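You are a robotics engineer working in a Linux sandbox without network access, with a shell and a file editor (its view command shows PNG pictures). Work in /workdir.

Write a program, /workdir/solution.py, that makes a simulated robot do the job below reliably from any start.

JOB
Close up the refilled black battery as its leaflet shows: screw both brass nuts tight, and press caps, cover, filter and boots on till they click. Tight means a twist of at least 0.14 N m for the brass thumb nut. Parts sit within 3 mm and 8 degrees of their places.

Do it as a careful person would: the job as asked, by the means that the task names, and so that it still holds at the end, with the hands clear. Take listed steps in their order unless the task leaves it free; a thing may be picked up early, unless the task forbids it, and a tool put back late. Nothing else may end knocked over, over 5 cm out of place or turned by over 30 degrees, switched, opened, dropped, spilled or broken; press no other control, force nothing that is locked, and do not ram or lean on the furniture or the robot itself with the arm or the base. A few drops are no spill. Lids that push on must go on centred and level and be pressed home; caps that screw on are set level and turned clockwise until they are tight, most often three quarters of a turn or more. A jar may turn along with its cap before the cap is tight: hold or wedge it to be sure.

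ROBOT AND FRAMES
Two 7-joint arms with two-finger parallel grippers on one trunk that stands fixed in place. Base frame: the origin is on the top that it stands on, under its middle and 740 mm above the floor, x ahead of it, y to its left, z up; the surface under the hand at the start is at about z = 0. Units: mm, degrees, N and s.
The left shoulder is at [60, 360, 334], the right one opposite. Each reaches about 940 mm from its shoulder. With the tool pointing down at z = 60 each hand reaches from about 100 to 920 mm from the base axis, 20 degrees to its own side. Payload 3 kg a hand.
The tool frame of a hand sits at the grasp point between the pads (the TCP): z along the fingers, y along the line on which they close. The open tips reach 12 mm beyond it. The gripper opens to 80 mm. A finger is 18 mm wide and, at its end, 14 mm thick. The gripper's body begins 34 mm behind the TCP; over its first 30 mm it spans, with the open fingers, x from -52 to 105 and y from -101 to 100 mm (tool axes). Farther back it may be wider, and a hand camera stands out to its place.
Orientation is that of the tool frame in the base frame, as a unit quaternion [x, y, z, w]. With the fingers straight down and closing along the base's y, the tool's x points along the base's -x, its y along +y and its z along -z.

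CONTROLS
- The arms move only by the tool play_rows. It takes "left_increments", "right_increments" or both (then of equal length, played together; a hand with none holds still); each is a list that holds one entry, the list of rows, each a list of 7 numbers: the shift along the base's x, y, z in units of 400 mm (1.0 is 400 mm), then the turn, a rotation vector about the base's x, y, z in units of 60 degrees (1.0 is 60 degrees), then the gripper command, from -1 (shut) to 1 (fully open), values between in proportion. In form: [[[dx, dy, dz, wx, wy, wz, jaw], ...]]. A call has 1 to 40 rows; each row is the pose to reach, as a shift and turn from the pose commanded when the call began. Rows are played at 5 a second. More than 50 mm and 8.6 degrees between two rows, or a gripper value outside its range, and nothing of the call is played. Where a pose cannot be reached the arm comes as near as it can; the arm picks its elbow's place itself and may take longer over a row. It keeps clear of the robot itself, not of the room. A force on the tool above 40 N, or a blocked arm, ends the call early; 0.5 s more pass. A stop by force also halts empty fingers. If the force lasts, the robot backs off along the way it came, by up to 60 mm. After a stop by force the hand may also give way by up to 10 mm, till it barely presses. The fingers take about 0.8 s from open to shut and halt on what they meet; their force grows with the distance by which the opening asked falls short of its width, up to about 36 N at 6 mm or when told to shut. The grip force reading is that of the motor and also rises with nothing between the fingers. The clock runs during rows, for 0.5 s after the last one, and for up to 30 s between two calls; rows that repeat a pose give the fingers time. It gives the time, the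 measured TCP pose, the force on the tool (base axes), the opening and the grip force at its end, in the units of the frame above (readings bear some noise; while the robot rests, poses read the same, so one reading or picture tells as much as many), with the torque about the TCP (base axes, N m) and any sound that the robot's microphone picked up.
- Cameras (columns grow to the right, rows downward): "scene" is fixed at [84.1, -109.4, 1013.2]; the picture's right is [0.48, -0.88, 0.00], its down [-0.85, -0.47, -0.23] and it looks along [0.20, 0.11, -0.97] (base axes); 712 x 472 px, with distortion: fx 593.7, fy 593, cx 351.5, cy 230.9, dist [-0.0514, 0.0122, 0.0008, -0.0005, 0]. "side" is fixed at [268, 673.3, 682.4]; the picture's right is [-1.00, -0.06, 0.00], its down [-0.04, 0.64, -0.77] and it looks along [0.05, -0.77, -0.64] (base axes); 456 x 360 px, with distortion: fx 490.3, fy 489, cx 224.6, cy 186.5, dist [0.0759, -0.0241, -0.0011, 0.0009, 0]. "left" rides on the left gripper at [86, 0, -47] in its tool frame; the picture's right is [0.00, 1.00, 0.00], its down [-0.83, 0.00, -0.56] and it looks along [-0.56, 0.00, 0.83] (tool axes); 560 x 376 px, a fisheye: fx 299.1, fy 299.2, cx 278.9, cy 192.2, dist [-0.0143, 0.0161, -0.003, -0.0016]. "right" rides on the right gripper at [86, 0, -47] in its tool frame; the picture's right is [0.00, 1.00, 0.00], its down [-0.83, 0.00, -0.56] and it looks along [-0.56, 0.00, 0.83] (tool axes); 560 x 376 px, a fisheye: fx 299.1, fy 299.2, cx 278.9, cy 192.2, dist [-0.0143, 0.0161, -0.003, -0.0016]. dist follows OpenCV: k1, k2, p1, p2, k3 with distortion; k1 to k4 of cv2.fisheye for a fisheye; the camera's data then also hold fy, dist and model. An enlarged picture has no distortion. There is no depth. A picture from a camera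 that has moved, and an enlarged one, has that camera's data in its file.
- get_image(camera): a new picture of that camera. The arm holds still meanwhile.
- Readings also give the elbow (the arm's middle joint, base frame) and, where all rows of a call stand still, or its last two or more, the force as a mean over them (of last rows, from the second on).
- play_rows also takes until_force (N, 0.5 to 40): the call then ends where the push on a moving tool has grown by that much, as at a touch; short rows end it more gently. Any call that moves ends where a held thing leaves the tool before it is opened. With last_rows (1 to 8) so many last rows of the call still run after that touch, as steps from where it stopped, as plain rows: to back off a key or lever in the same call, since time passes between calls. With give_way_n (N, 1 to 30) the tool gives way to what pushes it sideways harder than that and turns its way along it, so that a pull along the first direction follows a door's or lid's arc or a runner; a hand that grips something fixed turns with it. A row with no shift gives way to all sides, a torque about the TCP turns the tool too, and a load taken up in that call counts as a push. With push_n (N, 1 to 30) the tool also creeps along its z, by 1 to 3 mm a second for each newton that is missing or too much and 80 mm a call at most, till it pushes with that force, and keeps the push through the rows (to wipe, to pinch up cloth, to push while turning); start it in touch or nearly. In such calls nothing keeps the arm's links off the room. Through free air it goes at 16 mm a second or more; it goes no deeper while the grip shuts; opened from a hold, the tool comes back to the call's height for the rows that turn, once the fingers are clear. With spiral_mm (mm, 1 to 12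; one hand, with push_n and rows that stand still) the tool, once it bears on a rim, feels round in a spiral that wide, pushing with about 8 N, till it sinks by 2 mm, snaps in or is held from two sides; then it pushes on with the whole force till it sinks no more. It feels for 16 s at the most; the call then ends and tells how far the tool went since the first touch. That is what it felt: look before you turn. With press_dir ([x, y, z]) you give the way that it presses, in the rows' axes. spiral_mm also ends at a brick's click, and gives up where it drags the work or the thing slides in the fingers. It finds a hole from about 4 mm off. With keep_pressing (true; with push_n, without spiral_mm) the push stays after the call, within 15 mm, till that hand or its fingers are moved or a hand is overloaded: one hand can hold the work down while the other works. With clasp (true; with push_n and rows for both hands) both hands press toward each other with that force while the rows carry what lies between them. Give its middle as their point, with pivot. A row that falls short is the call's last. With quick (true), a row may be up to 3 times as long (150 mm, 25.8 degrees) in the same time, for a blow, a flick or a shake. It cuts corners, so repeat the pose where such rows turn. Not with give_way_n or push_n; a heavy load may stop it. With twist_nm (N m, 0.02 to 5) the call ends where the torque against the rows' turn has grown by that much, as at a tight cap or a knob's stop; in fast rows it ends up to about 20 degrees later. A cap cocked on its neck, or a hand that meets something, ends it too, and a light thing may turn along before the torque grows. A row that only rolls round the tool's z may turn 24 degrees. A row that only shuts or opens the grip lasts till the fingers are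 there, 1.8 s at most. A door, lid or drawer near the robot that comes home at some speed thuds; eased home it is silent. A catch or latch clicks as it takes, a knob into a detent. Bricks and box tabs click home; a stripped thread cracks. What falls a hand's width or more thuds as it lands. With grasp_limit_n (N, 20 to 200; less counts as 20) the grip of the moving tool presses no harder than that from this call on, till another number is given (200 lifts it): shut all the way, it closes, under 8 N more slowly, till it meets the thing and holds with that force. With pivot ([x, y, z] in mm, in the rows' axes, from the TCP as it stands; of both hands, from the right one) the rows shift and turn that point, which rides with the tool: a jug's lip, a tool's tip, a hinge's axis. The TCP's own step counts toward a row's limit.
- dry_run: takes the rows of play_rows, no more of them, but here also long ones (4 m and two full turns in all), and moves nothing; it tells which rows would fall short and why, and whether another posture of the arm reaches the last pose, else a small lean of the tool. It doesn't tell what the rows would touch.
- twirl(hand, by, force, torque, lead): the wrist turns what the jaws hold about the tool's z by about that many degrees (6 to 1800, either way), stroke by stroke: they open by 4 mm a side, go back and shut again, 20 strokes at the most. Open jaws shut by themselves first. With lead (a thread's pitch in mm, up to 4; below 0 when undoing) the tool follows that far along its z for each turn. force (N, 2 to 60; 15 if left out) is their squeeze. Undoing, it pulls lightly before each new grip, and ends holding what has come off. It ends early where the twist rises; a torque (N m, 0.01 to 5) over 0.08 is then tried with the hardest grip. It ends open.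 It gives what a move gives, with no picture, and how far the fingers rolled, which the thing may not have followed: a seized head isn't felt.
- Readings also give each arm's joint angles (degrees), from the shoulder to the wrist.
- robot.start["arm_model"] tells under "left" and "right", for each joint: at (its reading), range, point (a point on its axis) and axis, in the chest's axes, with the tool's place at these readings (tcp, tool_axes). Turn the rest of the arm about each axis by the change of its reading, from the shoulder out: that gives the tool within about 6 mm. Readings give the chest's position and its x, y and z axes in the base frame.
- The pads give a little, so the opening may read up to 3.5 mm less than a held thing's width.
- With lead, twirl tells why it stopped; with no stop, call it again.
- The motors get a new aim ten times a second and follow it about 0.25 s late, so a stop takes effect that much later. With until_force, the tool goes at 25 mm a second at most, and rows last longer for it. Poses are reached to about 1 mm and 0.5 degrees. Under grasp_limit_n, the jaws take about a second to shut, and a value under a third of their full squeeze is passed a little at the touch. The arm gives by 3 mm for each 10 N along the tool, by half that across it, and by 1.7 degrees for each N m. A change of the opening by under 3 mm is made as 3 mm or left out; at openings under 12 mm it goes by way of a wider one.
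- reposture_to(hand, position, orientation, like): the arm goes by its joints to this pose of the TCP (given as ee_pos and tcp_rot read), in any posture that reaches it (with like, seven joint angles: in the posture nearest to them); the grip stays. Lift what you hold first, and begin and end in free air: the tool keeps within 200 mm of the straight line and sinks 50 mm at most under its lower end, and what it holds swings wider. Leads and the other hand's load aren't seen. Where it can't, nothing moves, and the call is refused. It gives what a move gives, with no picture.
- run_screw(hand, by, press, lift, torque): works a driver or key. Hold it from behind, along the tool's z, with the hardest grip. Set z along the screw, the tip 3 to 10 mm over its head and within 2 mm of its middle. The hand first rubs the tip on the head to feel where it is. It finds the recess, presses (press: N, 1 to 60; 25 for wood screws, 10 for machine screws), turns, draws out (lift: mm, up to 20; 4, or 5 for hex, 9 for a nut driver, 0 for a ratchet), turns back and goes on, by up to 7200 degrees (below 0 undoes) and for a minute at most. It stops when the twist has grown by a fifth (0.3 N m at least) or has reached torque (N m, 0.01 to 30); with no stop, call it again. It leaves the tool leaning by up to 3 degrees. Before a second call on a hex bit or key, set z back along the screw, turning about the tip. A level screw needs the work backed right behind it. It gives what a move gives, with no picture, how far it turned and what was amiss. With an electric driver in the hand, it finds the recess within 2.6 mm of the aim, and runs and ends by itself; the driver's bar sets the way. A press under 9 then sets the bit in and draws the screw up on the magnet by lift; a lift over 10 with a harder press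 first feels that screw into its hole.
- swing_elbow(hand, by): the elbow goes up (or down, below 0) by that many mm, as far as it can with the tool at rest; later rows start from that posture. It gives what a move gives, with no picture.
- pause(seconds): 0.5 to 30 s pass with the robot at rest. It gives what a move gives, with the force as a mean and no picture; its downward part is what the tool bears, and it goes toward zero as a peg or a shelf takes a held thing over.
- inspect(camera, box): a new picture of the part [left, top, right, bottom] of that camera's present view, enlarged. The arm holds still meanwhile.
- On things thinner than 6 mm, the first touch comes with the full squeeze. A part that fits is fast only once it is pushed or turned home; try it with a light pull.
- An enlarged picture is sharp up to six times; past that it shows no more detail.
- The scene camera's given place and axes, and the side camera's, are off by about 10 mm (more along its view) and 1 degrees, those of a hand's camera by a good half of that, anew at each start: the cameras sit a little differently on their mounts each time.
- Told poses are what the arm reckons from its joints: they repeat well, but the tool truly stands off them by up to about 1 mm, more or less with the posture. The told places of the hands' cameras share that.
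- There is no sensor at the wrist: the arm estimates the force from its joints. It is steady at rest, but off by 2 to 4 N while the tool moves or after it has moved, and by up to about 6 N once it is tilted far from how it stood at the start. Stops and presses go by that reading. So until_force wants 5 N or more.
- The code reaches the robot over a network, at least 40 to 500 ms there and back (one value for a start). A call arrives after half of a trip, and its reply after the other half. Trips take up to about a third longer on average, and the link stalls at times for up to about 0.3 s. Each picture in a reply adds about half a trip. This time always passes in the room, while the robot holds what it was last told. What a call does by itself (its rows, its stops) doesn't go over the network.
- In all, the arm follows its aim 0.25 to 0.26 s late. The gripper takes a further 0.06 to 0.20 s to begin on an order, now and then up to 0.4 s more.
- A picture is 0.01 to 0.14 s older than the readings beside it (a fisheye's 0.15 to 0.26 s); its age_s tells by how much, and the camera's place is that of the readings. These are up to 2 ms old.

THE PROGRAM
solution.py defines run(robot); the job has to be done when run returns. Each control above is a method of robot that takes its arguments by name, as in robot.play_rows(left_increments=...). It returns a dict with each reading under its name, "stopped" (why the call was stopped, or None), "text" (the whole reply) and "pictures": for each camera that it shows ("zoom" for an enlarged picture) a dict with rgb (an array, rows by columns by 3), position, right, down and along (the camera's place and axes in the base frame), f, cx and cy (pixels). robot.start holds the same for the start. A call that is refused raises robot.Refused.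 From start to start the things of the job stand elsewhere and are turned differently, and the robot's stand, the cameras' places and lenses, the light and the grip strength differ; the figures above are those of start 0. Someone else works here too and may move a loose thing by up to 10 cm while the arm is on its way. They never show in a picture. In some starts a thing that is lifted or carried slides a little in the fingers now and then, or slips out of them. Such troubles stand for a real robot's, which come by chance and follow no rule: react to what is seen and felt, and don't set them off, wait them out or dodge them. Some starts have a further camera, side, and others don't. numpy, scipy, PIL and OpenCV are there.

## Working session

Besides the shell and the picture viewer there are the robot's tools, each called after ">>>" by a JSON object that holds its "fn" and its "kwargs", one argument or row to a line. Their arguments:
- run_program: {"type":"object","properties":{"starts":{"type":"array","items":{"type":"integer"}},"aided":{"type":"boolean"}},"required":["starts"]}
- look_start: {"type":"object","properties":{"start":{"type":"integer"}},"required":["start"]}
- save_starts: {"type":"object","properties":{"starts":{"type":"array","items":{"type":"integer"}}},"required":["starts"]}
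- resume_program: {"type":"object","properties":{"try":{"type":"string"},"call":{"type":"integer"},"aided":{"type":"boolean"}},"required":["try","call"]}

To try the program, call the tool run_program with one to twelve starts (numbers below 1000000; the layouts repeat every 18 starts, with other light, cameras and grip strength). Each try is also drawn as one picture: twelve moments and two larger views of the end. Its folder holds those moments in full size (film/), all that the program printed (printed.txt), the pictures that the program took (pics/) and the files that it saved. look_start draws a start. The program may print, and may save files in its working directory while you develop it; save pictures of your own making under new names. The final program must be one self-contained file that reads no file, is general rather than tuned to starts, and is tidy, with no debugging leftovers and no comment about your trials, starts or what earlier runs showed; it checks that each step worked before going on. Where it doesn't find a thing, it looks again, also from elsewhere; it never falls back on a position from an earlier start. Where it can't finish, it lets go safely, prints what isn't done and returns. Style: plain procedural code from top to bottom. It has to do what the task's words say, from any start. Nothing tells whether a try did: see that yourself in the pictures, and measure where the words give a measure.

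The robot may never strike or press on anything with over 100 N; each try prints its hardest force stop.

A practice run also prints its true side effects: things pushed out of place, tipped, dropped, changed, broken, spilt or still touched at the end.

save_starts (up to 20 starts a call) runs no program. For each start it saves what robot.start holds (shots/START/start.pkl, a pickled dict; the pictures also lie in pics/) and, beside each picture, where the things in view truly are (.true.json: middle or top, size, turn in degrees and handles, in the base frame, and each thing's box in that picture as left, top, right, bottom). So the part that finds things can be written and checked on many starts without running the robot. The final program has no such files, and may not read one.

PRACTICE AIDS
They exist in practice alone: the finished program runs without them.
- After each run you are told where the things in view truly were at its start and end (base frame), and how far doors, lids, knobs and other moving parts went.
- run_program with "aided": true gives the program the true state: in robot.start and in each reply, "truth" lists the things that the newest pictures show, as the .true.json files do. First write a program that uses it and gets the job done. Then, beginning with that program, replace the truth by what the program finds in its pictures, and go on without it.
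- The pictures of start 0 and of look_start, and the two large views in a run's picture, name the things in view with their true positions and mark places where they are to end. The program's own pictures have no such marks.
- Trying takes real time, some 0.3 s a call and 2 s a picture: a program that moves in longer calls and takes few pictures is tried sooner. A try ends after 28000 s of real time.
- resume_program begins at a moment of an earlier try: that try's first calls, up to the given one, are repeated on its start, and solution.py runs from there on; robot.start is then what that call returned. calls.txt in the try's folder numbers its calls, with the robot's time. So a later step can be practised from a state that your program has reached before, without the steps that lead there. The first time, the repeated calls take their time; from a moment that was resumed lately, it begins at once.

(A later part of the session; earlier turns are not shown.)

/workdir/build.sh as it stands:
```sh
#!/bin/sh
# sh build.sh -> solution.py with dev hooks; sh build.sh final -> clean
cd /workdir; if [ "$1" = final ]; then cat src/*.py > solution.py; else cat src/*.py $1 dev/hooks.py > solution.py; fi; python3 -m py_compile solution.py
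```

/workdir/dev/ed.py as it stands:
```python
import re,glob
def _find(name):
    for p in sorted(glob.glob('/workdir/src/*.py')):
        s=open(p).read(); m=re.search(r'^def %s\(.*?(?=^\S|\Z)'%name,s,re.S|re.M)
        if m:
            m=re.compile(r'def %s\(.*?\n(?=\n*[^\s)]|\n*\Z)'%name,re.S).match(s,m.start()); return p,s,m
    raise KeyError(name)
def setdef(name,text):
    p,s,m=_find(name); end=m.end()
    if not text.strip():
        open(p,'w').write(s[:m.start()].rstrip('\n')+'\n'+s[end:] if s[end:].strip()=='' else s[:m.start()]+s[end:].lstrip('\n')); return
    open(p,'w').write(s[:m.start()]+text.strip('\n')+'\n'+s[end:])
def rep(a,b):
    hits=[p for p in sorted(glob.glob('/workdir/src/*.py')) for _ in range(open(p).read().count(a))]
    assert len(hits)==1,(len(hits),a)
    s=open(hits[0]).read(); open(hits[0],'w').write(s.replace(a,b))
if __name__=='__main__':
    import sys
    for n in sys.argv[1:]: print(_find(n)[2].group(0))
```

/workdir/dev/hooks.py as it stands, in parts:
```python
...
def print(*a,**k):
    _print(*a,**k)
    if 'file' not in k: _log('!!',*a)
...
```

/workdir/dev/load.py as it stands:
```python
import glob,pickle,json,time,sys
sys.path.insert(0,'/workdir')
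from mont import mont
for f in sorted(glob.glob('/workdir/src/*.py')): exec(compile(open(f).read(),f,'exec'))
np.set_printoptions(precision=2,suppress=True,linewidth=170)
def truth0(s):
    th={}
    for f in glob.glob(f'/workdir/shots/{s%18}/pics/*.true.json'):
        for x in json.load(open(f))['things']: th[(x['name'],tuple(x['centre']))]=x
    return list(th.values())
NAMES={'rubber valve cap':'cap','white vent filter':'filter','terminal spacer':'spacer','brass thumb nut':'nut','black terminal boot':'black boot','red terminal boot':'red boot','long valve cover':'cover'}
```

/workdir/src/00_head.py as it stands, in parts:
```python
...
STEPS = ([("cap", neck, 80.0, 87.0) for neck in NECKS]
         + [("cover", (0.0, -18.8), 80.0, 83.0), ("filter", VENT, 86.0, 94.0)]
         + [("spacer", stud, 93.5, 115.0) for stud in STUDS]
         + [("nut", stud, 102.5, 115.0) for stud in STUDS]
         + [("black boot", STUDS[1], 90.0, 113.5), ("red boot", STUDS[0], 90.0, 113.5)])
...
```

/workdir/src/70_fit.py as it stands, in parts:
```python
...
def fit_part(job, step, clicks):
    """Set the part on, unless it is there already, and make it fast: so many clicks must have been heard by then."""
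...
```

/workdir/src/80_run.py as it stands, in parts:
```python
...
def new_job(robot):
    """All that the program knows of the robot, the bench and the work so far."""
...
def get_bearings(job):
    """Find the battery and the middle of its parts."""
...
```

```bash
cd /workdir && ls -la runs/031_start70 runs/031_start76 runs/031_start80 | head -40; grep -h "mount" runs/03[01]_*/trace.txt runs/028*/trace.txt | head -70; cat tr.sh
```

```text
runs/031_start70:
total 24264
drwxr-xr-x   2 agent agent     4096 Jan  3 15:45 .
drwxr-xr-x 130 agent agent     4096 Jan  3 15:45 ..
-rw-r--r--   1 agent agent    42760 Jan  1  1970 calls.txt
-rw-r--r--   1 agent agent  1642673 Jan  1  1970 film.png
-rw-r--r--   1 agent agent 22876070 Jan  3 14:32 job.pkl
-rw-r--r--   1 agent agent      809 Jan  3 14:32 printed.txt
-rw-r--r--   1 agent agent    95439 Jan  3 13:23 solution.py
-rw-r--r--   1 agent agent   167461 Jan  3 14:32 trace.txt

runs/031_start76:
total 23676
drwxr-xr-x   2 agent agent     4096 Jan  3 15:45 .
drwxr-xr-x 130 agent agent     4096 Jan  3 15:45 ..
-rw-r--r--   1 agent agent    44883 Jan  1  1970 calls.txt
-rw-r--r--   1 agent agent  1696803 Jan  1  1970 film.png
-rw-r--r--   1 agent agent 22234693 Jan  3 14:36 job.pkl
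-rw-r--r--   1 agent agent      477 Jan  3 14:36 printed.txt
-rw-r--r--   1 agent agent    95439 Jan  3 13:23 solution.py
-rw-r--r--   1 agent agent   147928 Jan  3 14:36 trace.txt

runs/031_start80:
total 22792
drwxr-xr-x   2 agent agent     4096 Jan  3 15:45 .
drwxr-xr-x 130 agent agent     4096 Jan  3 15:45 ..
-rw-r--r--   1 agent agent    26616 Jan  1  1970 calls.txt
-rw-r--r--   1 agent agent  1597301 Jan  1  1970 film.png
-rw-r--r--   1 agent agent 21492628 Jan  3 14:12 job.pkl
-rw-r--r--   1 agent agent      284 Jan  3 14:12 printed.txt
-rw-r--r--   1 agent agent    95439 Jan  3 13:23 solution.py
-rw-r--r--   1 agent agent   105301 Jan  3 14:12 trace.txt
  mount [ 0.68  1.79 -3.91  0.43  0.23 -0.02] 0.98
  mount [ -2.63  -1.6  -14.26   0.07  -0.39   0.41] 1.0
572 1004.8 roll<stroke  l [280.1, -50.1, 117.5] F [-2.5, 1.9, -2.9] Tz 0.07 w 16.8 40.0 {'twist_nm': 0.28} stopped in row 4 (left hand): the torque grew by the amount asked; the commanded pose is now the measured one
686 1242.8 roll<stroke  l [266.6, 70.6, 117.7] F [0.6, 0.7, -2.3] Tz 0.02 w 16.8 40.0 {'twist_nm': 0.28} stopped in row 2 (left hand): the torque grew by the amount asked; the commanded pose is now the measured one
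  mount [-3.23 -1.21  5.89 -0.54  0.56 -0.45] 0.98
  mount [ 1.23  0.89 -6.56 -0.1   0.02  0.62] 0.96
504 882.1 roll<stroke  l [254.6, -16.8, 117.4] F [2.0, 0.9, -1.9] Tz -0.19 w 16.9 35.3 {'twist_nm': 0.28} head pan, tilt: [6.9, 62.5] | stopped in row 3 (left hand): the torque grew by the amount asked; the commanded pose is now the measured one
671 1197.6 roll<stroke  l [263.8, -138.1, 117.1] F [1.7, 1.8, -0.4] Tz -0.03 w 16.9 35.0 {'twist_nm': 0.28} head pan, tilt: [6.9, 62.5] | stopped in row 3 (left hand): the torque grew by the amount asked; the commanded pose is now the measured one
  mount [-3.75  3.98 -2.92  0.62  0.79 -0.29] 0.99
  mount [ 1.46  0.69  5.89 -0.18  0.16 -0.01] 0.97
495 899.2 roll<stroke  l [193.6, -131.9, 117.1] F [1.9, 1.0, 0.2] Tz 0.07 w 16.8 27.5 {'twist_nm': 0.28} stopped in row 10 (left hand): the torque grew by the amount asked; the commanded pose is now the measured one
634 1176.7 roll<stroke  l [83.7, -77.9, 117.3] F [1.9, 0.3, -0.1] Tz 0.0 w 16.8 27.7 {'twist_nm': 0.28} stopped in row 3 (left hand): the torque grew by the amount asked; the commanded pose is now the measured one
  mount [ 9.48  4.22  5.52 -0.41  0.14  0.08] 0.99
  mount [-3.09  5.84  0.94  0.02 -0.18  0.03] 0.91
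528 880.2 roll<stroke  l [211.4, -113.3, 117.5] F [-0.8, -1.4, 0.8] Tz 0.19 w 16.9 37.9 {'twist_nm': 0.28} stopped in row 4 (left hand): the torque grew by the amount asked; the commanded pose is now the measured one
651 1137.4 roll<stroke  l [161.1, -1.4, 117.8] F [-2.0, 0.3, 2.4] Tz 0.23 w 16.9 37.9 {'twist_nm': 0.28} stopped in row 2 (left hand): the torque grew by the amount asked; the commanded pose is now the measured one
  mount [ 0.66 -0.87  4.38 -0.31 -0.16  0.42] 0.99
  mount [-0.83 -1.47  5.77  0.12  0.02  0.23] 0.94
460 837.9 roll<stroke  l [303.7, 23.7, 117.5] F [-0.2, 0.8, 0.2] Tz -0.08 w 16.8 42.1 {'twist_nm': 0.28} stopped in row 2 (left hand): the torque grew by the amount asked; the commanded pose is now the measured one
571 1080.3 roll<stroke  r [280.7, -95.6, 117.7] F [1.2, 0.3, 0.0] Tz -0.01 w 16.8 41.8 {'twist_nm': 0.28} stopped in row 2 (right hand): the torque grew by the amount asked; the commanded pose is now the measured one
  mount [-5.14  0.   -3.16 -0.07  0.54 -0.57] 1.0
  mount [5.88 5.12 0.08 0.55 0.41 0.08] 0.97
443 753.4 roll<stroke  l [283.9, -70.8, 117.0] F [1.7, -1.1, -1.0] Tz 0.05 w 16.9 34.6 {'twist_nm': 0.28} stopped in row 2 (left hand): the torque grew by the amount asked; the commanded pose is now the measured one
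569 1009.4 roll<stroke  l [405.2, -73.7, 117.6] F [0.1, -0.6, 0.3] Tz -0.05 w 16.9 34.1 {'twist_nm': 0.28} stopped in row 7 (left hand): the torque grew by the amount asked; the commanded pose is now the measured one
  mount [0.62 1.09 4.03 0.17 0.4  0.18] 0.99
  mount [ 2.41  0.49  4.58 -0.17 -0.31  0.07] 0.98
471 873.1 roll<stroke  l [295.9, -53.7, 117.2] F [-1.0, 0.5, -0.9] Tz 0.17 w 16.8 39.3 {'twist_nm': 0.28} stopped in row 3 (left hand): the torque grew by the amount asked; the commanded pose is now the measured one
552 1047.0 roll<stroke  l [288.6, 68.3, 117.1] F [-0.1, 2.1, -0.5] Tz 0.0 w 16.8 39.1 {'twist_nm': 0.28} stopped in row 3 (left hand): the torque grew by the amount asked; the commanded pose is now the measured one
  mount [ 2.76  0.76 -5.02 -0.12  0.29  0.17] 0.99
  mount [-0.56  7.44  4.38 -0.29 -0.2   0.63] 0.98
480 767.9 roll<stroke  r [125.9, 80.3, 117.3] F [0.0, -0.7, -1.0] Tz -0.12 w 16.6 44.0 {'twist_nm': 0.28} stopped in row 9 (right hand): the torque grew by the amount asked; the commanded pose is now the measured one
567 943.3 roll<stroke  l [238.1, 29.6, 117.3] F [-1.0, 1.1, 2.0] Tz -0.23 w 16.6 43.9 {'twist_nm': 0.28} stopped in row 3 (left hand): the torque grew by the amount asked; the commanded pose is now the measured one
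  mount [-4.74  2.47 14.42  0.79  0.14  0.15] 0.96
  mount [-1.73  1.36  2.72 -0.17 -0.23  0.15] 0.94
831 1419.1 roll<stroke  r [114.6, 197.0, 117.2] F [1.5, 0.4, -0.6] Tz 0.12 w 16.8 33.5 {'twist_nm': 0.28} stopped in row 6 (right hand): the torque grew by the amount asked; the commanded pose is now the measured one
956 1656.2 roll<stroke  r [52.3, 92.6, 116.1] F [0.3, -0.5, -0.7] Tz 0.17 w 16.8 33.4 {'twist_nm': 0.28} stopped in row 9 (right hand): the torque grew by the amount asked; the commanded pose is now the measured one
  mount [-4.02  2.97  0.68  0.06  0.49  0.36] 0.99
  mount [ 3.17  7.03  5.16  0.11 -0.22 -0.07] 0.99
525 824.9 roll<stroke  r [205.7, -9.9, 117.1] F [-0.6, 0.0, 1.7] Tz 0.11 w 16.7 37.8 {'twist_nm': 0.28} stopped in row 7 (right hand): the torque grew by the amount asked; the commanded pose is now the measured one
608 987.2 roll<stroke  r [327.2, 1.4, 117.4] F [0.4, -0.4, 1.8] Tz -0.03 w 16.7 38.1 {'twist_nm': 0.28} stopped in row 3 (right hand): the torque grew by the amount asked; the commanded pose is now the measured one
  mount [ 2.79  1.89  2.08  0.21 -0.13 -0.52] 0.98
  mount [-0.21  0.01 -2.71 -0.2   0.15  0.69] 0.97
639 1025.9 roll<stroke  l [305.5, 43.6, 117.5] F [0.4, -0.4, -0.3] Tz -0.24 w 16.8 37.3 {'twist_nm': 0.28} stopped in row 12 (left hand): the torque grew by the amount asked; the commanded pose is now the measured one
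732 1212.1 roll<stroke  l [298.9, -79.2, 117.8] F [0.1, -0.1, -0.1] Tz -0.11 w 16.8 36.7 {'twist_nm': 0.28} stopped in row 3 (left hand): the torque grew by the amount asked; the commanded pose is now the measured one
  mount [ 3.27 -5.7   6.3  -0.28  0.11 -0.41] 0.99
  mount [-0.01 -6.41  2.12  0.04 -0.05  0.09] 0.99
593 1001.0 roll<stroke  r [392.9, -97.1, 117.8] F [3.2, 0.4, 0.5] Tz -0.18 w 16.8 39.3 {'twist_nm': 0.28} stopped in row 7 (right hand): the torque grew by the amount asked; the commanded pose is now the measured one
675 1162.8 roll<stroke  r [270.7, -92.7, 117.8] F [2.4, 1.2, 0.8] Tz 0.25 w 16.8 39.2 {'twist_nm': 0.28} stopped in row 10 (right hand): the torque grew by the amount asked; the commanded pose is now the measured one
  mount [-4.27 -4.   -2.48  0.15 -0.22 -0.4 ] 0.99
  mount [ 4.28  1.67  4.24  0.11 -0.26  0.57] 0.94
589 1023.5 roll<stroke  r [328.8, 39.8, 117.2] F [0.8, 1.7, -1.1] Tz -0.2 w 17.0 30.0 {'twist_nm': 0.28} stopped in row 6 (right hand): the torque grew by the amount asked; the commanded pose is now the measured one
696 1237.8 roll<stroke  r [325.2, -81.9, 117.1] F [-0.7, 3.0, -1.2] Tz -0.03 w 17.0 30.8 {'twist_nm': 0.28} stopped in row 3 (right hand): the torque grew by the amount asked; the commanded pose is now the measured one
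  mount [ -2.89  -5.64 -14.29   0.13  -0.31  -0.36] 0.99
  mount [ 2.72 -3.49 -2.91 -0.28  0.05 -0.91] 0.98
768 1349.6 roll<stroke  l [228.7, -60.4, 114.3] F [0.9, 0.5, 1.1] Tz -0.06 w 16.8 36.4 {'twist_nm': 0.28} stopped in row 10 (left hand): the torque grew by the amount asked; the commanded pose is now the measured one
809 1421.8 roll<stroke  l [227.1, -62.6, 115.0] F [0.0, -1.8, -0.3] Tz -0.21 w 17.1 36.5 {'twist_nm': 0.28} stopped in row 3 (left hand): the torque grew by the amount asked; the commanded pose is now the measured one
959 1690.2 roll<stroke  l [349.0, -42.3, 115.2] F [1.0, -1.5, 2.4] Tz -0.23 w 16.8 36.7 {'twist_nm': 0.28} stopped in row 3 (left hand): the torque grew by the amount asked; the commanded pose is now the measured one
  mount [ 5.74  1.7  -2.1   0.14  0.25  0.24] 0.99
  mount [-0.41  3.69  4.36  0.34  0.   -0.13] 0.93
429 705.5 roll<stroke  l [328.7, 41.1, 118.0] F [0.1, 0.9, 0.1] Tz -0.25 w 16.8 38.7 {'twist_nm': 0.28} stopped in row 3 (left hand): the torque grew by the amount asked; the commanded pose is now the measured one
510 872.0 roll<stroke  l [329.5, -81.8, 118.0] F [1.4, 0.4, -0.5] Tz -0.1 w 16.8 39.1 {'twist_nm': 0.28} stopped in row 9 (left hand): the torque grew by the amount asked; the commanded pose is now the measured one
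  mount [ 2.03 -3.01 -2.6   0.86  1.12  0.09] 0.99
  mount [-5.81  1.93 -1.97 -0.18 -0.2   0.24] 0.97
614 1053.6 roll<stroke  r [69.6, 125.3, 117.6] F [1.3, 0.3, -0.1] Tz 0.01 w 16.8 34.2 {'twist_nm': 0.28} stopped in row 7 (right hand): the torque grew by the amount asked; the commanded pose is now the measured one
781 1395.9 roll<stroke  r [186.1, 160.0, 117.0] F [0.3, -1.2, 0.0] Tz 0.29 w 16.8 33.8 {'twist_nm': 0.28} stopped in row 8 (right hand): the torque grew by the amount asked; the commanded pose is now the measured one
  mount [ 6.12  7.56 -1.32  0.49 -0.07  0.25] 0.98
  mount [ 3.5   3.01  3.8  -0.34 -0.29  0.67] 0.93
  mount [ 2.71 -1.57 -7.75  0.04  0.1   0.21] 0.99
  mount [-3.01  5.6   6.23 -0.54 -0.67  0.34] 0.94
556 963.0 roll<stroke  l [251.7, -120.4, 117.7] F [0.1, 0.5, 0.1] Tz 0.02 w 17.2 28.8 {'twist_nm': 0.28} stopped in row 3 (left hand): the torque grew by the amount asked; the commanded pose is now the measured one
#!/bin/sh
# tr.sh run from to
awk -v a=${2:-0} -v b=${3:-99999} '{if ($1 ~ /^[0-9]+$/) n=$1; if (n>=a && n<=b) print}' runs/$1*/trace.txt | sed -e 's/ (the readings are from after the stop); the commanded pose is now the measured one//' -e 's/ (right hand)//;s/ (left hand)//;s/the force on the tool passed its limit at 40 N/LIMIT/;s/stopped in row/row/;s/<_run_module_as_main//;s/, /,/g' | cut -c1-${4:-170}
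```

```bash
cd /workdir && cat src/70_fit.py | sed -n 1,130p; python3 dev/ed.py measure_hold sight pick_up
```

```text
# ---------------------------------------------------------------- fitting a part

# A part is going on once it is this deep past the level at which it enters, and on once it is this near to home.
ENTERED = {"cap": 2.0, "cover": -1.0, "filter": 0.9, "spacer": 2.0, "nut": 2.0, "black boot": 2.0, "red boot": 2.0}
SHORT_OF_HOME = {"cap": 4.5, "cover": 4.0, "filter": 6.5, "spacer": 6.0, "nut": 9.5, "black boot": 4.5, "red boot": 4.5}
NUDGES = ((0, 0), (0, 0), (1.3, 0), (-1.3, 0), (0, 1.1), (0, -1.1), (2.6, 0), (-2.6, 0))
PRESSES = (30, 34)  # N, at first and if that gives no click
NUT_TURNS = 6.6  # the thread takes six
NUT_TWIST = 0.28  # N m, with room for what the arm's reckoning is off by


def seat_point(job, step, level):
    return on_battery(job["battery"], (*step[1], level))


def foot_level(job):
    """The height of the held part's foot in the battery's frame."""
    position, rotation = tool_pose(job, job["held"]["hand"])
    return (position + rotation @ job["held"]["foot"])[2] - job["battery"][2]


def seat_options(job, step, held):
    """Ways to hold a part on its place that leave the fingers room: cost, hand, the stances above and at it."""
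    kind, _, home, mouth = step
    hand, maps = held["hand"], padded_maps(height_map(job))
    seat = seat_point(job, step, home + 1.5)
    fingers = np.zeros((0, 3)) if kind in ("cap", "cover") else finger_points(open_width(kind))
    options = []
    for turned in (0, 180) if kind == "cover" else range(0, 360, 10):
        stance = holding_stance(held, seat, wrist_heading(hand, seat, job["battery"][3] + turned))
        cost = strain(hand, stance) + apart(stance[:3] + attitude(stance) @ CAMERA, job["battery"]) / 80
        if kind == "cap":
            cost += abs(wrap(turned, 180)) / 5 if abs(wrap(turned, 180)) <= 20 else np.inf
        cost += 0.2 * crowding(maps, hand, raised(stance, 2), fingers)
        options.append((cost, hand, [raised(stance, max(mouth + 35, 140) - home), stance]))
    return options


def seat_grips(job, step):
    """The hands that can best bring a part to its place, and their tilt: none, unless an arm's foot is in the way."""
    costs = {}
    for hand, tilt in itertools.product(HANDS, (0, -20, 36)):
        stance = grip_stance(hand, {"kind": step[0]}, (0, 0), 0, tilt)
        options = seat_options(job, step, {"hand": hand, "foot": -stance[:3] @ attitude(stance), "release": tilt})
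        costs[hand, tilt] = (min(50, *(option[0] for option in options)) + abs(tilt) / 4
                             + 3 * (hand not in fitters(job)) + 20 * job["unfit"].count((hand, tilt)))
    best = min(costs, key=costs.get)
    return [hand for hand in HANDS if costs[hand, best[1]] < costs[best] + 3], best[1]


def go_over_seat(job, step, held):
    heading = stance_of(job, held["hand"])[3]
    if not go_first_reachable(job, [(cost + abs(stances[0][3] - heading) / 180, hand, stances)
                                    for cost, hand, stances in seat_options(job, step, held)]):
        job["unfit"].append((held["hand"], held["release"]))
        raise Setback(f"the {step[0]}'s place is out of this hand's reach")


def sight_battery(job, hand, step):
    """Measure the battery's pose from close by. Gives False if it had to be sought from afar."""
    if step[0] == "cover":
        aside = turn("z", job["battery"][3]) @ (0, -45, 15)
        follow(job, hand, way_to(job, hand, stance_of(job, hand) + [*aside, 0, 0]))
    if note_battery(job, look_at(job, hand, on_battery(job["battery"], (step[1][0] / 2, step[1][1] / 2, 90)), 100)):
        return True
    last, job["battery"] = job["battery"], None
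    job["lost near"] = last[:2]
    rise(job, hand, UNSEEN)
    if not search(job, lambda: job["battery"] is not None):
        job["battery"] = last
        raise Setback("the battery is not to be seen")
    return False


def bring_in(job, step, nudge):
    """Lower the held part onto its place, with the aim nudged along the tool's x and y. Gives True if it went on."""
    held, (kind, _, home, mouth) = job["held"], step
    hand = held["hand"]
    go_over_seat(job, step, held)
    before = job["battery"]
    if not sight_battery(job, hand, step) or apart(before, job["battery"]) > 10:
        return False
    heading = stance_of(job, hand)[3]
    if kind == "cover":
        heading += wrap(job["battery"][3] - heading, 180)

    def aim(level):
        stance = holding_stance(held, seat_point(job, step, level) + turn("z", heading) @ (*nudge, 0), heading)
        return [at_level(stance, max(stance[2], job["battery"][2] + RIBS + 1.3 + below_tcp(stance[4])))]

    clear = 100 if kind == "cover" else mouth + 3
    follow(job, hand, aim(foot_level(job)))
    follow(job, hand, aim(clear + 14), 5.0, until_force=9)
    measure_hold(job)
    follow(job, hand, aim(clear + 9) + aim(clear), 3.0, until_force=9)
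    follow(job, hand, aim(max(mouth - 5, home)), 1.2, until_force=13)
    if foot_level(job) < mouth - ENTERED[kind]:
        follow(job, hand, aim(home), 2.0, until_force=12 if kind == "filter" else 7)
        if foot_level(job) < home + SHORT_OF_HOME[kind]:
            return True
    follow(job, hand, aim(clear + 14), 6.0)
    return False


def press(job, hand, depth, force):
    """From a touch, push down slowly with up to this force, on a part that has this far to go."""
    here = stance_of(job, hand)
    follow(job, hand, [np.r_[job["aim"][hand][:2], here[2] - depth - force / 3, here[3:]]], 0.7,
           until_force=force - np.clip(job["now"][hand + "_ft_force"][2], 1, 20))


def press_on_top(job, hand, step, along, force):
    """Press on a part that sits on its place, with the tips of the shut fingers."""
    kind, (x, y), home, _ = step
    top = on_battery(job["battery"], (x + along, y, home + thing_block({"kind": kind})[2]))
    tilt = job["set on"]["release"]
    stance = holding_stance({"foot": (-9.3 * np.sign(tilt), 0, TIP), "release": tilt}, top, stance_of(job, hand)[3])
    rise(job, hand, stance[2] + 25)
    set_jaw(job, hand, 0)
    follow(job, hand, [raised(stance, 25), raised(stance, SHORT_OF_HOME[kind] + 1)], 4.0, until_force=9)
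    follow(job, hand, [stance], 0.5, until_force=6)
    press(job, hand, stance_of(job, hand)[2] - stance[2], force)
    rise(job, hand, stance[2] + 25)


def free_turn(job, hand, stance, way):
    """How far the hand can turn one way about its upright axis."""
    maps, fingers = padded_maps(fixed_heights(job) * ~job["explained"]), finger_points(open_width("nut"))
def measure_hold(job):
    """See that the part is upright in the fingers, and how far it has slid in them."""
    held = job["held"]
    hand, kind = held["hand"], held["kind"]
    length, _, height = thing_block(held)
    position, rotation = tool_pose(job, hand)
    upright = attitude([0, 0, 0, 0, held["tilt"]]).T
    view = from_tool(look_at(job, hand, position + rotation @ held["foot"] + height / 2 * UP, length + 17))
    if kind == "cover":
        edges = cover_edges(view, held["foot"], upright)
    else:
        edges = part_edges(view, kind, held["foot"], upright[:, 2])
        if kind in SOFT_GRIP:
            edges[:, [1, 4]] *= min(1, (job["now"][hand + "_grip_width"] + 0.3) / (2 * length))
    shift, score = max((fit_along(view, edges, upright.T[1:], (1.0, span)) for span in (1.0, 3.5, 7.0)),
                       key=lambda fit: fit[1] - 0.03 * np.linalg.norm(fit[0]))
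    if score < 0.4:
        raise Setback(f"the {kind} sits askew in the fingers")
    held["foot"] = held["foot"] + shift * [1, 0, 1]

def sight(job, hand, thing, disturbed=False):
    """A thing's place, measured afresh from close by. One that has been disturbed may rest otherwise than it seemed."""
    kind, middle = thing["kind"], [*thing["at"], thing_block(thing)[2] / 2]
    if kind == "cover":
        seen = fit_cover(look_at(job, hand, middle, 110), thing["at"], thing["heading"])
    else:
        poses = all_poses(kind, thing["at"], thing["heading"]) if disturbed else [thing]
        seen = best_pose(look_at(job, hand, middle, 42), poses, resting(thing)[1])
    if seen["score"] < 0.4:
        forget(job, thing)
        job["lost near"] = thing["at"]
        raise Setback(f"the {kind} is no longer where it was seen")
    if kind != "cover" and resting(seen)[1] @ resting(thing)[1] < 0.8:
        thing.update(seen)
        raise Setback(f"the {kind} rests otherwise than it seemed from afar")
    return seen

def pick_up(job, option):
    """From the stance above a thing: look, go down, grip it and lift it."""
    _, hand, (above, stance, *_), thing = option
    kind, before, heading = thing["kind"], thing["at"], thing.get("heading", 0)
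    set_jaw(job, hand, 80 if kind == "cover" else open_width(kind))
    if kind != "cover" and stance_of(job, hand)[2] > above[2] + 15:
        lower(job, hand, above)
    heights = padded(height_map(job, [thing]), 5)
    if in_sight(heights, stance_of(job, hand), [*before, 4]):
        thing.update(sight(job, hand, thing, "lean" in thing))
    turned = thing.get("heading", 0) - heading
    stance = np.r_[thing["at"] + turn("z", turned)[:2, :2] @ (stance[:2] - before), stance[2:] + [0, turned, 0]]
    opening = min(80, open_width(kind) + 2 * abs((stance[:2] - thing["at"]) @ attitude(stance)[:2, 1]))
    if abs(opening - job["jaw"][hand]) > 3:
        set_jaw(job, hand, opening)
    lower(job, hand, stance)
    visible = kind != "cover" and stance[4] >= 0 and in_sight(heights, stance, [*thing["at"], 4])
    if visible and apart(sight(job, hand, thing)["at"], thing["at"]) > 4:
        job["lost near"] = thing["at"]
        raise Setback(f"the {kind} has moved")
    position, rotation = tool_pose(job, hand)
    width = set_jaw(job, hand, 0 if by_its_ends(thing, stance[3]) else SOFT_GRIP.get(kind, 0))
    forget(job, thing)
    if width > open_width(kind) - 5 or not grips_something(job, hand):
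        set_jaw(job, hand, open_width(kind))
        job["lost near"] = thing["at"]
        raise Setback(f"the fingers did not close on the {kind}")
    foot = [*thing["at"], 0] if kind == "cover" else resting(thing)[0]
    job["held"] = {"hand": hand, "kind": kind, "foot": (foot - position) @ rotation * [1, 0, 1],
                   "tilt": upright_tilt(thing, *stance[3:]), "across": by_its_ends(thing, stance[3]),
                   "release": TIPPING[1] if tips_up(thing, *stance[3:]) else stance[4]}
    follow(job, hand, [raised(stance, 12), raised(stance, 40)], 15.0)
```

```bash
cd /workdir && cat > dev/x8.py <<'EOF'


def run(robot):
    job = new_job(robot)
    get_bearings(job)
    try:
        fit_part(job, STEPS[0], 1)
    except Setback as e:
        print(e)
EOF
sh build.sh dev/x8.py; cat dev/rv.py
```

```text
from load import *
def views(run):
    V=pickle.load(open(glob.glob(f'/workdir/runs/{run}')[0]+'/views.pkl','rb'))
    for v in V: v['rgb']=cv2.imdecode(v.pop('png'),1)
    return V
def draw(v,edges,im=None,c=(0,255,0)):
    im=v['rgb'].copy() if im is None else im
    for p in project(v,edges[:,:3]): cv2.circle(im,tuple((p*16).round().astype(int).tolist()),20,c,-1,cv2.LINE_AA,4)
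    return im
def bright(im,g=.6): return (255*(im/255.)**g).astype(np.uint8)
if __name__=='__main__':
    V=[v for v in views(sys.argv[1]) if any(w in v['who'] for w in sys.argv[2].split(','))]
    a,b=(int(sys.argv[3]),int(sys.argv[4])) if len(sys.argv)>3 else (0,10**6)
    V=[v for v in V if a<=v['n']<=b][:24]
    print([(v['n'],v['who'].split('<')[0]) for v in V])
    n=len(V); cols=3 if n<=6 else 4 if n<=12 else 6
    mont('pics/m.png',[cv2.putText(bright(v['rgb'],.75),str(v['n']),(5,25),0,.8,(255,255,0),2) for v in V],cols,{3:.9,4:.7,6:.52}[cols])
```

>>> {"fn": "run_program", "kwargs": {
  "starts": [70],
  "aided": true
}}

```text
start 70: the program ran to its end; ended at 130 s after 95 calls; force stops 0; side effects: none; picture: runs/032_start70/film.png
truly, at the start (base frame, mm): refilled battery middle [292.0, -64.0, 58.0], turned 90.0 degrees; terminal spacer middle [431.0, -211.0, 5.0], turned -168.0 degrees; terminal spacer middle [201.0, -139.0, 5.0], turned -178.0 degrees; rubber valve cap middle [91.0, 160.0, 6.0], turned -95.0 degrees; rubber valve cap middle [237.0, 158.0, 6.0], turned 160.0 degrees; rubber valve cap middle [178.0, 141.0, 6.0], turned 96.0 degrees; rubber valve cap middle [135.0, -107.0, 6.0], turned -125.0 degrees; rubber valve cap middle [179.0, -98.0, 6.0], turned -140.0 degrees; rubber valve cap middle [386.0, 85.0, 6.0], turned 159.0 degrees; long valve cover middle [441.0, 39.0, 7.0], turned 85.0 degrees; white vent filter middle [281.0, -276.0, 9.0], turned 63.0 degrees; brass thumb nut middle [80.0, -242.0, 6.0], turned -173.0 degrees; brass thumb nut middle [309.0, 42.0, 6.0], turned -103.0 degrees; red terminal boot middle [367.0, -183.0, 15.0], turned 121.0 degrees; black terminal boot middle [207.0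, -200.0, 15.0], turned -41.0 degrees; leaflet middle [604.0, -95.0, 133.0], turned -89.0 degrees
truly, at the end (base frame, mm): refilled battery middle [292.0, -64.0, 58.0], turned 90.0 degrees; terminal spacer middle [431.0, -211.0, 5.0], turned -168.0 degrees; terminal spacer middle [201.0, -139.0, 5.0], turned -178.0 degrees; rubber valve cap middle [91.0, 160.0, 6.0], turned -95.0 degrees; rubber valve cap middle [237.0, 158.0, 6.0], turned 160.0 degrees; rubber valve cap middle [178.0, 141.0, 6.0], turned 96.0 degrees; rubber valve cap middle [135.0, -107.0, 6.0], turned -125.0 degrees; rubber valve cap middle [179.0, -98.0, 6.0], turned -140.0 degrees; rubber valve cap middle [311.0, -122.0, 86.0], turned -135.0 degrees; long valve cover middle [441.0, 39.0, 7.0], turned 85.0 degrees; white vent filter middle [281.0, -276.0, 9.0], turned 63.0 degrees; brass thumb nut middle [80.0, -242.0, 6.0], turned -173.0 degrees; brass thumb nut middle [309.0, 42.0, 6.0], turned -103.0 degrees; red terminal boot middle [367.0, -183.0, 15.0], turned 121.0 degrees; black terminal boot middle [207.0, -200.0, 15.0], turned -41.0 degrees; plate pack middle [265.0, -366.0, 60.0], turned -90.0 degrees
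```

```bash
cd /workdir && ./tr.sh 032_start70 0 200 150 | grep -v -e "look_down" -e "travel" -e "chose" | head -60; echo; ./tr.sh 031_start70 0 130 150 | grep -v -e "look_down" -e "travel" -e "chose" | head -80
```

```text
4 1.9 get_bearings  l [634.4,227.0,400.1] F [-1.8,-1.0,-1.2] Tz -0.18 w 79.9 0.0  
6 3.7 get_bearings  r [585.6,-210.8,400.4] F [-0.5,0.4,-1.0] Tz 0.04 w 79.9 0.0  
8 6.6 take_posture<park  r [440.1,-399.9,400.5] F [1.7,1.5,-1.8] Tz -0.15 w 79.9 0.1  
9 10.0 take_posture<park reposture_to r [505.7,-480.2,706.4] F [0.5,-0.2,-2.4] Tz -0.21 w 79.9 0.1  
  mount [ 6.05  7.55 -1.34  0.49 -0.03  0.24] 0.99
  battery [288.21 -61.96  -0.81  90.41] 0.99 296
  battery [287.94 -63.4    0.06  90.34] 0.89 194
35 39.1 take_posture<park  l [439.9,399.8,400.0] F [-0.5,0.3,-0.6] Tz -0.2 w 79.9 0.0  
36 42.7 take_posture<park reposture_to l [506.3,479.8,706.3] F [0.4,0.9,-1.3] Tz 0.02 w 79.9 0.0  
37 45.9 take_posture<limber reposture_to r [440.1,-399.6,399.9] F [-0.3,0.8,-0.4] Tz 0.1 w 79.9 0.0  
  mount [ 3.48  2.97  3.81 -0.36 -0.28  0.67] 0.94
  battery [289.77 -62.95  -0.38  90.18] 0.87 180
  battery [290.71 -63.82   0.5   90.31] 0.93 320
  things [('cap',233.0,159.0),('cover',437.0,41.0),('nut',306.0,44.0),('cap',174.0,143.0),('spacer',197.0,-138.0),('nut',76.0,-241.0),('filter',280.0,
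63 74.5 take_posture<park  r [439.6,-399.9,399.7] F [1.5,-1.6,-1.6] Tz 0.0 w 79.9 0.2  
64 77.8 take_posture<park reposture_to r [505.9,-480.5,706.1] F [-0.9,1.4,-1.0] Tz -0.01 w 79.9 0.1  
65 81.0 take_posture<limber reposture_to l [440.1,400.3,399.6] F [-0.7,0.8,0.3] Tz 0.07 w 79.9 0.1  
69 91.1 pick_up<fetch  l [384.5,85.3,85.0] F [-1.7,-0.8,-0.5] Tz 0.06 w 22.5 0.0  
  sight cap [388.7  85.8] 0.93
71 94.9 lower<pick_up  l [388.6,85.6,23.6] F [-0.7,0.0,0.2] Tz 0.05 w 22.5 0.1  
72 96.6 lower<pick_up  l [388.8,85.4,14.9] F [0.1,-0.3,1.0] Tz 0.15 w 22.5 0.1  
  sight cap [389.5  86. ] 0.89
74 98.0 pick_up<fetch  l [388.8,85.5,14.9] F [0.1,-0.2,1.2] Tz 0.15 w 11.9 4.8  
75 99.6 pick_up<fetch  l [388.4,85.8,54.7] F [0.5,-0.2,-1.6] Tz -0.13 w 11.9 4.8  
  battery [291.12 -61.62  -1.32  90.44] 0.98 238
79 105.2 bring_in<set_on  l [310.5,-120.2,156.9] F [-0.4,-1.5,-0.5] Tz -0.08 w 11.9 4.9  
80 107.8 bring_in<set_on  l [310.5,-120.3,117.9] F [-1.2,-0.4,0.5] Tz 0.07 w 11.9 5.0  
   measure_hold<bring_in [ 0.  -0.2  0.6] 0.32
   measure_hold<bring_in [-0.   0.4 -2.2] 0.5
   measure_hold<bring_in [-0.  -0.1 -2.3] 0.68
82 110.2 bring_in<set_on  l [310.5,-120.5,101.6] F [-0.8,-0.7,2.0] Tz 0.1 w 11.9 5.5  
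83 112.7 bring_in<set_on  l [310.9,-119.7,95.7] F [0.1,0.6,-0.5] Tz 0.06 w 13.9 7.1  
84 113.9 bring_in<set_on  l [310.8,-119.8,95.5] F [0.3,1.5,-1.0] Tz 0.09 w 14.0 6.9  
85 115.1 let_go<set_on  l [310.1,-120.8,95.6] F [-0.7,-1.0,-1.0] Tz 0.03 w 23.0 0.0  
87 116.3 press_on_top  l [310.2,-120.6,126.5] F [-0.7,-0.3,-1.4] Tz -0.14 w 23.0 0.0  
88 117.7 press_on_top  l [310.2,-120.7,126.5] F [-0.8,-0.2,-1.3] Tz -0.14 w 0.0 26.8  
89 119.9 press_on_top  l [310.2,-120.6,107.1] F [-1.6,0.3,0.0] Tz 0.12 w 0.0 26.3  
90 122.6 press_on_top  l [310.2,-121.2,104.7] F [-1.4,-0.3,1.5] Tz 0.09 w 0.0 26.8  row 10: TOUCH
91 127.2 press<press_on_top  l [310.0,-120.7,103.5] F [-1.1,1.7,2.7] Tz -0.01 w 0.0 26.5  heard: snap | row 21: TOUCH
93 128.5 press_on_top  l [309.2,-121.3,126.5] F [0.1,-0.7,-1.2] Tz -0.1 w 0.0 26.7  
95 129.8   l [309.3,-121.1,149.6] F [-1.2,0.2,-0.7] Tz -0.04 w 0.0 27.2  
cpu 14.500117567

4 2.0 get_bearings  l [634.5,227.0,400.1] F [-1.3,0.0,-1.6] Tz -0.08 w 79.9 0.0  
6 3.7 get_bearings  r [585.2,-210.8,400.4] F [-0.3,0.3,-1.1] Tz 0.01 w 79.9 0.0  
8 6.8 take_posture<park  r [440.2,-399.9,399.9] F [1.6,2.0,-1.6] Tz 0.01 w 79.9 0.1  
9 10.2 take_posture<park reposture_to r [506.0,-480.4,705.9] F [-0.2,-0.6,-2.3] Tz -0.12 w 79.9 0.1  
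  mount [ 6.12  7.56 -1.32  0.49 -0.07  0.25] 0.98
  battery [288.34 -62.01  -0.74  90.39] 0.99 292
  battery [287.89 -63.53   0.1   90.34] 0.9 193
35 42.1 take_posture<park  l [439.8,399.8,400.1] F [-0.2,-1.7,-0.9] Tz 0.09 w 79.9 0.0  
36 45.7 take_posture<park reposture_to l [506.1,480.2,705.6] F [-0.9,-0.2,-0.9] Tz -0.04 w 79.9 0.0  
37 48.9 take_posture<limber reposture_to r [440.2,-399.8,399.7] F [-0.4,0.2,-1.8] Tz 0.21 w 79.9 0.0  
  mount [ 3.5   3.01  3.8  -0.34 -0.29  0.67] 0.93
  battery [289.75 -63.16  -0.37  90.18] 0.93 184
  battery [290.74 -63.86   0.58  90.31] 0.93 320
  things [('cap',174.0,141.0),('cover',437.0,41.0),('nut',306.0,44.0),('cap',176.0,-96.0),('spacer',197.0,-139.0),('nut',76.0,-242.0),('spacer',430.0,
63 83.7 take_posture<park  r [439.6,-399.9,400.1] F [-0.5,-1.5,-1.5] Tz 0.02 w 79.9 0.1  
64 87.0 take_posture<park reposture_to r [506.0,-480.1,706.4] F [-0.1,-1.2,-0.5] Tz 0.04 w 79.9 0.1  
65 90.2 take_posture<limber reposture_to l [439.9,400.1,399.8] F [-0.3,-0.5,-0.4] Tz 0.08 w 79.9 0.1  
68 95.8 pick_up<fetch  l [384.2,85.3,84.6] F [-1.1,-0.1,-0.8] Tz 0.17 w 22.5 0.0  
  sight cap [382.1  84.9] 0.84
70 99.7 lower<pick_up  l [381.6,84.9,23.9] F [0.5,-0.3,0.3] Tz 0.16 w 22.5 0.0  
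71 101.5 lower<pick_up  l [382.2,84.9,14.6] F [-0.5,-0.2,0.3] Tz 0.08 w 22.5 0.0  
  sight cap [380.9  85.1] 0.93
73 102.8 pick_up<fetch  l [382.2,84.9,14.7] F [-0.4,-0.2,0.6] Tz 0.08 w 11.9 4.8  
74 104.4 pick_up<fetch  l [382.2,84.7,54.7] F [-0.5,1.1,-1.7] Tz 0.01 w 11.9 5.1  
  battery [291.43 -61.54  -1.48  90.46] 0.97 238
78 110.1 bring_in<set_on  l [311.1,-120.9,156.2] F [-1.3,-0.4,-0.6] Tz -0.12 w 11.9 5.0  
79 112.7 bring_in<set_on  l [311.1,-120.4,117.2] F [-1.7,0.3,0.1] Tz 0.06 w 11.9 5.0  
   measure_hold<bring_in [ 0.  -0.2  0.1] 0.41
   measure_hold<bring_in [-0.   0.6 -2.6] 0.5
   measure_hold<bring_in [-0.   0.6 -2.6] 0.5
81 115.2 bring_in<set_on  l [311.1,-121.0,101.4] F [-1.3,0.1,2.0] Tz 0.06 w 11.9 5.0  
82 117.7 bring_in<set_on  l [310.8,-119.3,95.5] F [1.2,2.8,0.3] Tz 0.08 w 13.9 8.6  
83 118.8 bring_in<set_on  l [310.8,-119.3,95.5] F [1.2,2.7,0.4] Tz 0.08 w 13.9 8.8  
84 120.6 bring_in<set_on  l [310.5,-120.2,114.3] F [-0.2,0.3,-0.7] Tz -0.13 w 13.9 8.8  
  battery [291.23 -61.45  -1.39  90.41] 0.96 230
88 125.3 bring_in<set_on  l [310.2,-120.2,152.1] F [-0.1,1.3,-1.6] Tz -0.12 w 13.9 8.9  
89 127.9 bring_in<set_on  l [310.6,-120.2,114.5] F [0.2,1.2,0.4] Tz 0.15 w 13.9 8.4  
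   measure_hold<bring_in [-0.  -0.1 -0.7] 0.45
   measure_hold<bring_in [-0.   0.  -0.7] 0.41
   measure_hold<bring_in [-0.  -0.1 -2.2] 0.5
91 130.3 bring_in<set_on  l [310.7,-119.9,98.0] F [-1.3,-0.2,-0.2] Tz 0.04 w 13.9 9.4  
92 131.9 bring_in<set_on  l [310.8,-119.6,96.0] F [-0.9,1.1,0.4] Tz 0.09 w 13.9 8.9  
93 133.5 bring_in<set_on  l [310.7,-119.7,112.4] F [0.3,-0.3,-2.6] Tz -0.17 w 13.9 9.2  
  battery [291.6  -61.53  -1.62  90.38] 0.96 230
97 138.2 bring_in<set_on  l [311.0,-121.6,149.7] F [-1.4,0.0,-0.8] Tz -0.05 w 13.9 9.0  
98 140.8 bring_in<set_on  l [310.7,-122.0,112.5] F [-0.5,-1.0,-0.3] Tz 0.07 w 13.9 8.7  
   measure_hold<bring_in [ 0.  -0.1  0. ] 0.55
   measure_hold<bring_in [ 0.  -0.1  0.1] 0.57
   measure_hold<bring_in [ 0.  -0.2  1.6] 0.48
100 143.1 bring_in<set_on  l [310.7,-122.4,99.5] F [-1.0,0.4,2.8] Tz 0.09 w 13.9 8.7  
101 144.9 bring_in<set_on  l [311.0,-122.3,97.5] F [-1.6,-1.8,5.2] Tz 0.06 w 13.9 8.6  
102 146.5 bring_in<set_on  l [310.5,-121.0,109.1] F [-0.3,-0.7,-1.4] Tz -0.11 w 13.9 9.0  
  battery [291.22 -61.54  -1.5   90.37] 0.94 238
106 151.1 bring_in<set_on  l [310.5,-118.9,149.7] F [-0.7,-0.4,-0.8] Tz -0.16 w 13.9 9.0  
107 153.7 bring_in<set_on  l [310.4,-118.9,112.0] F [-1.1,-0.7,1.1] Tz 0.15 w 13.9 9.2  
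   measure_hold<bring_in [ 0.  -0.1  0.8] 0.52
   measure_hold<bring_in [-0.  -0.1 -1.4] 0.55
   measure_hold<bring_in [ 0.  -0.1  0.8] 0.45
109 156.2 bring_in<set_on  l [310.8,-120.7,98.0] F [0.2,-4.7,0.6] Tz 0.03 w 13.9 8.6  
110 157.6 bring_in<set_on  l [310.6,-119.1,96.1] F [1.1,-3.7,-0.2] Tz 0.07 w 13.9 9.1  
111 159.1 bring_in<set_on  l [310.3,-116.9,111.0] F [-1.2,-0.2,-1.4] Tz -0.03 w 13.9 9.3  
  battery [290.83 -60.69  -1.34  90.3 ] 0.95 230
115 164.0 bring_in<set_on  l [311.2,-119.8,148.5] F [-0.7,-0.5,-0.6] Tz 0.02 w 13.9 8.4  
116 166.6 bring_in<set_on  l [310.4,-119.2,110.8] F [-0.7,0.7,0.2] Tz 0.07 w 13.9 9.1  
   measure_hold<bring_in [ 0.  -0.1  0.1] 0.66
   measure_hold<bring_in [ 0.  -0.1  1.6] 0.59
   measure_hold<bring_in [ 0.  -0.1  1.6] 0.59
118 168.8 bring_in<set_on  l [310.6,-119.4,98.0] F [-1.0,-0.5,2.1] Tz 0.18 w 13.9 8.6  
119 170.2 bring_in<set_on  l [310.6,-119.2,95.9] F [-1.8,1.2,1.7] Tz 0.08 w 13.9 8.3  
120 171.9 bring_in<set_on  l [311.2,-119.3,111.1] F [-1.5,0.5,-1.9] Tz -0.24 w 13.9 9.0  
  battery [290.79 -60.87  -1.61  90.3 ] 0.95 230
124 176.6 bring_in<set_on  l [309.1,-119.8,148.7] F [0.8,0.6,-1.6] Tz -0.09 w 13.9 8.4  
125 179.1 bring_in<set_on  l [309.0,-119.7,110.7] F [-0.9,-0.7,0.3] Tz 0.07 w 13.9 8.5  
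   measure_hold<bring_in [-0.  -0.1 -0.3] 0.48
   measure_hold<bring_in [ 0.  -0.1  1.7] 0.57
   measure_hold<bring_in [ 0.  -0.2  1.7] 0.55
127 181.4 bring_in<set_on  l [308.7,-119.7,98.9] F [-0.3,0.0,0.6] Tz 0.06 w 13.9 8.6  
128 183.0 bring_in<set_on  l [310.0,-119.1,96.1] F [2.5,0.4,1.6] Tz 0.14 w 13.9 8.9  
129 184.6 bring_in<set_on  l [308.5,-119.7,111.9] F [0.1,0.6,-1.3] Tz -0.18 w 13.9 8.8  
```

```bash
cd /workdir && python3 dev/rv.py 032_start70 sight,measure_hold,calibrate 0 200
```

```text
[(13, 'calibrate'), (14, 'calibrate'), (15, 'calibrate'), (41, 'calibrate'), (42, 'calibrate'), (43, 'calibrate'), (70, 'sight'), (73, 'sight'), (78, 'sight_battery'), (81, 'measure_hold')]
```

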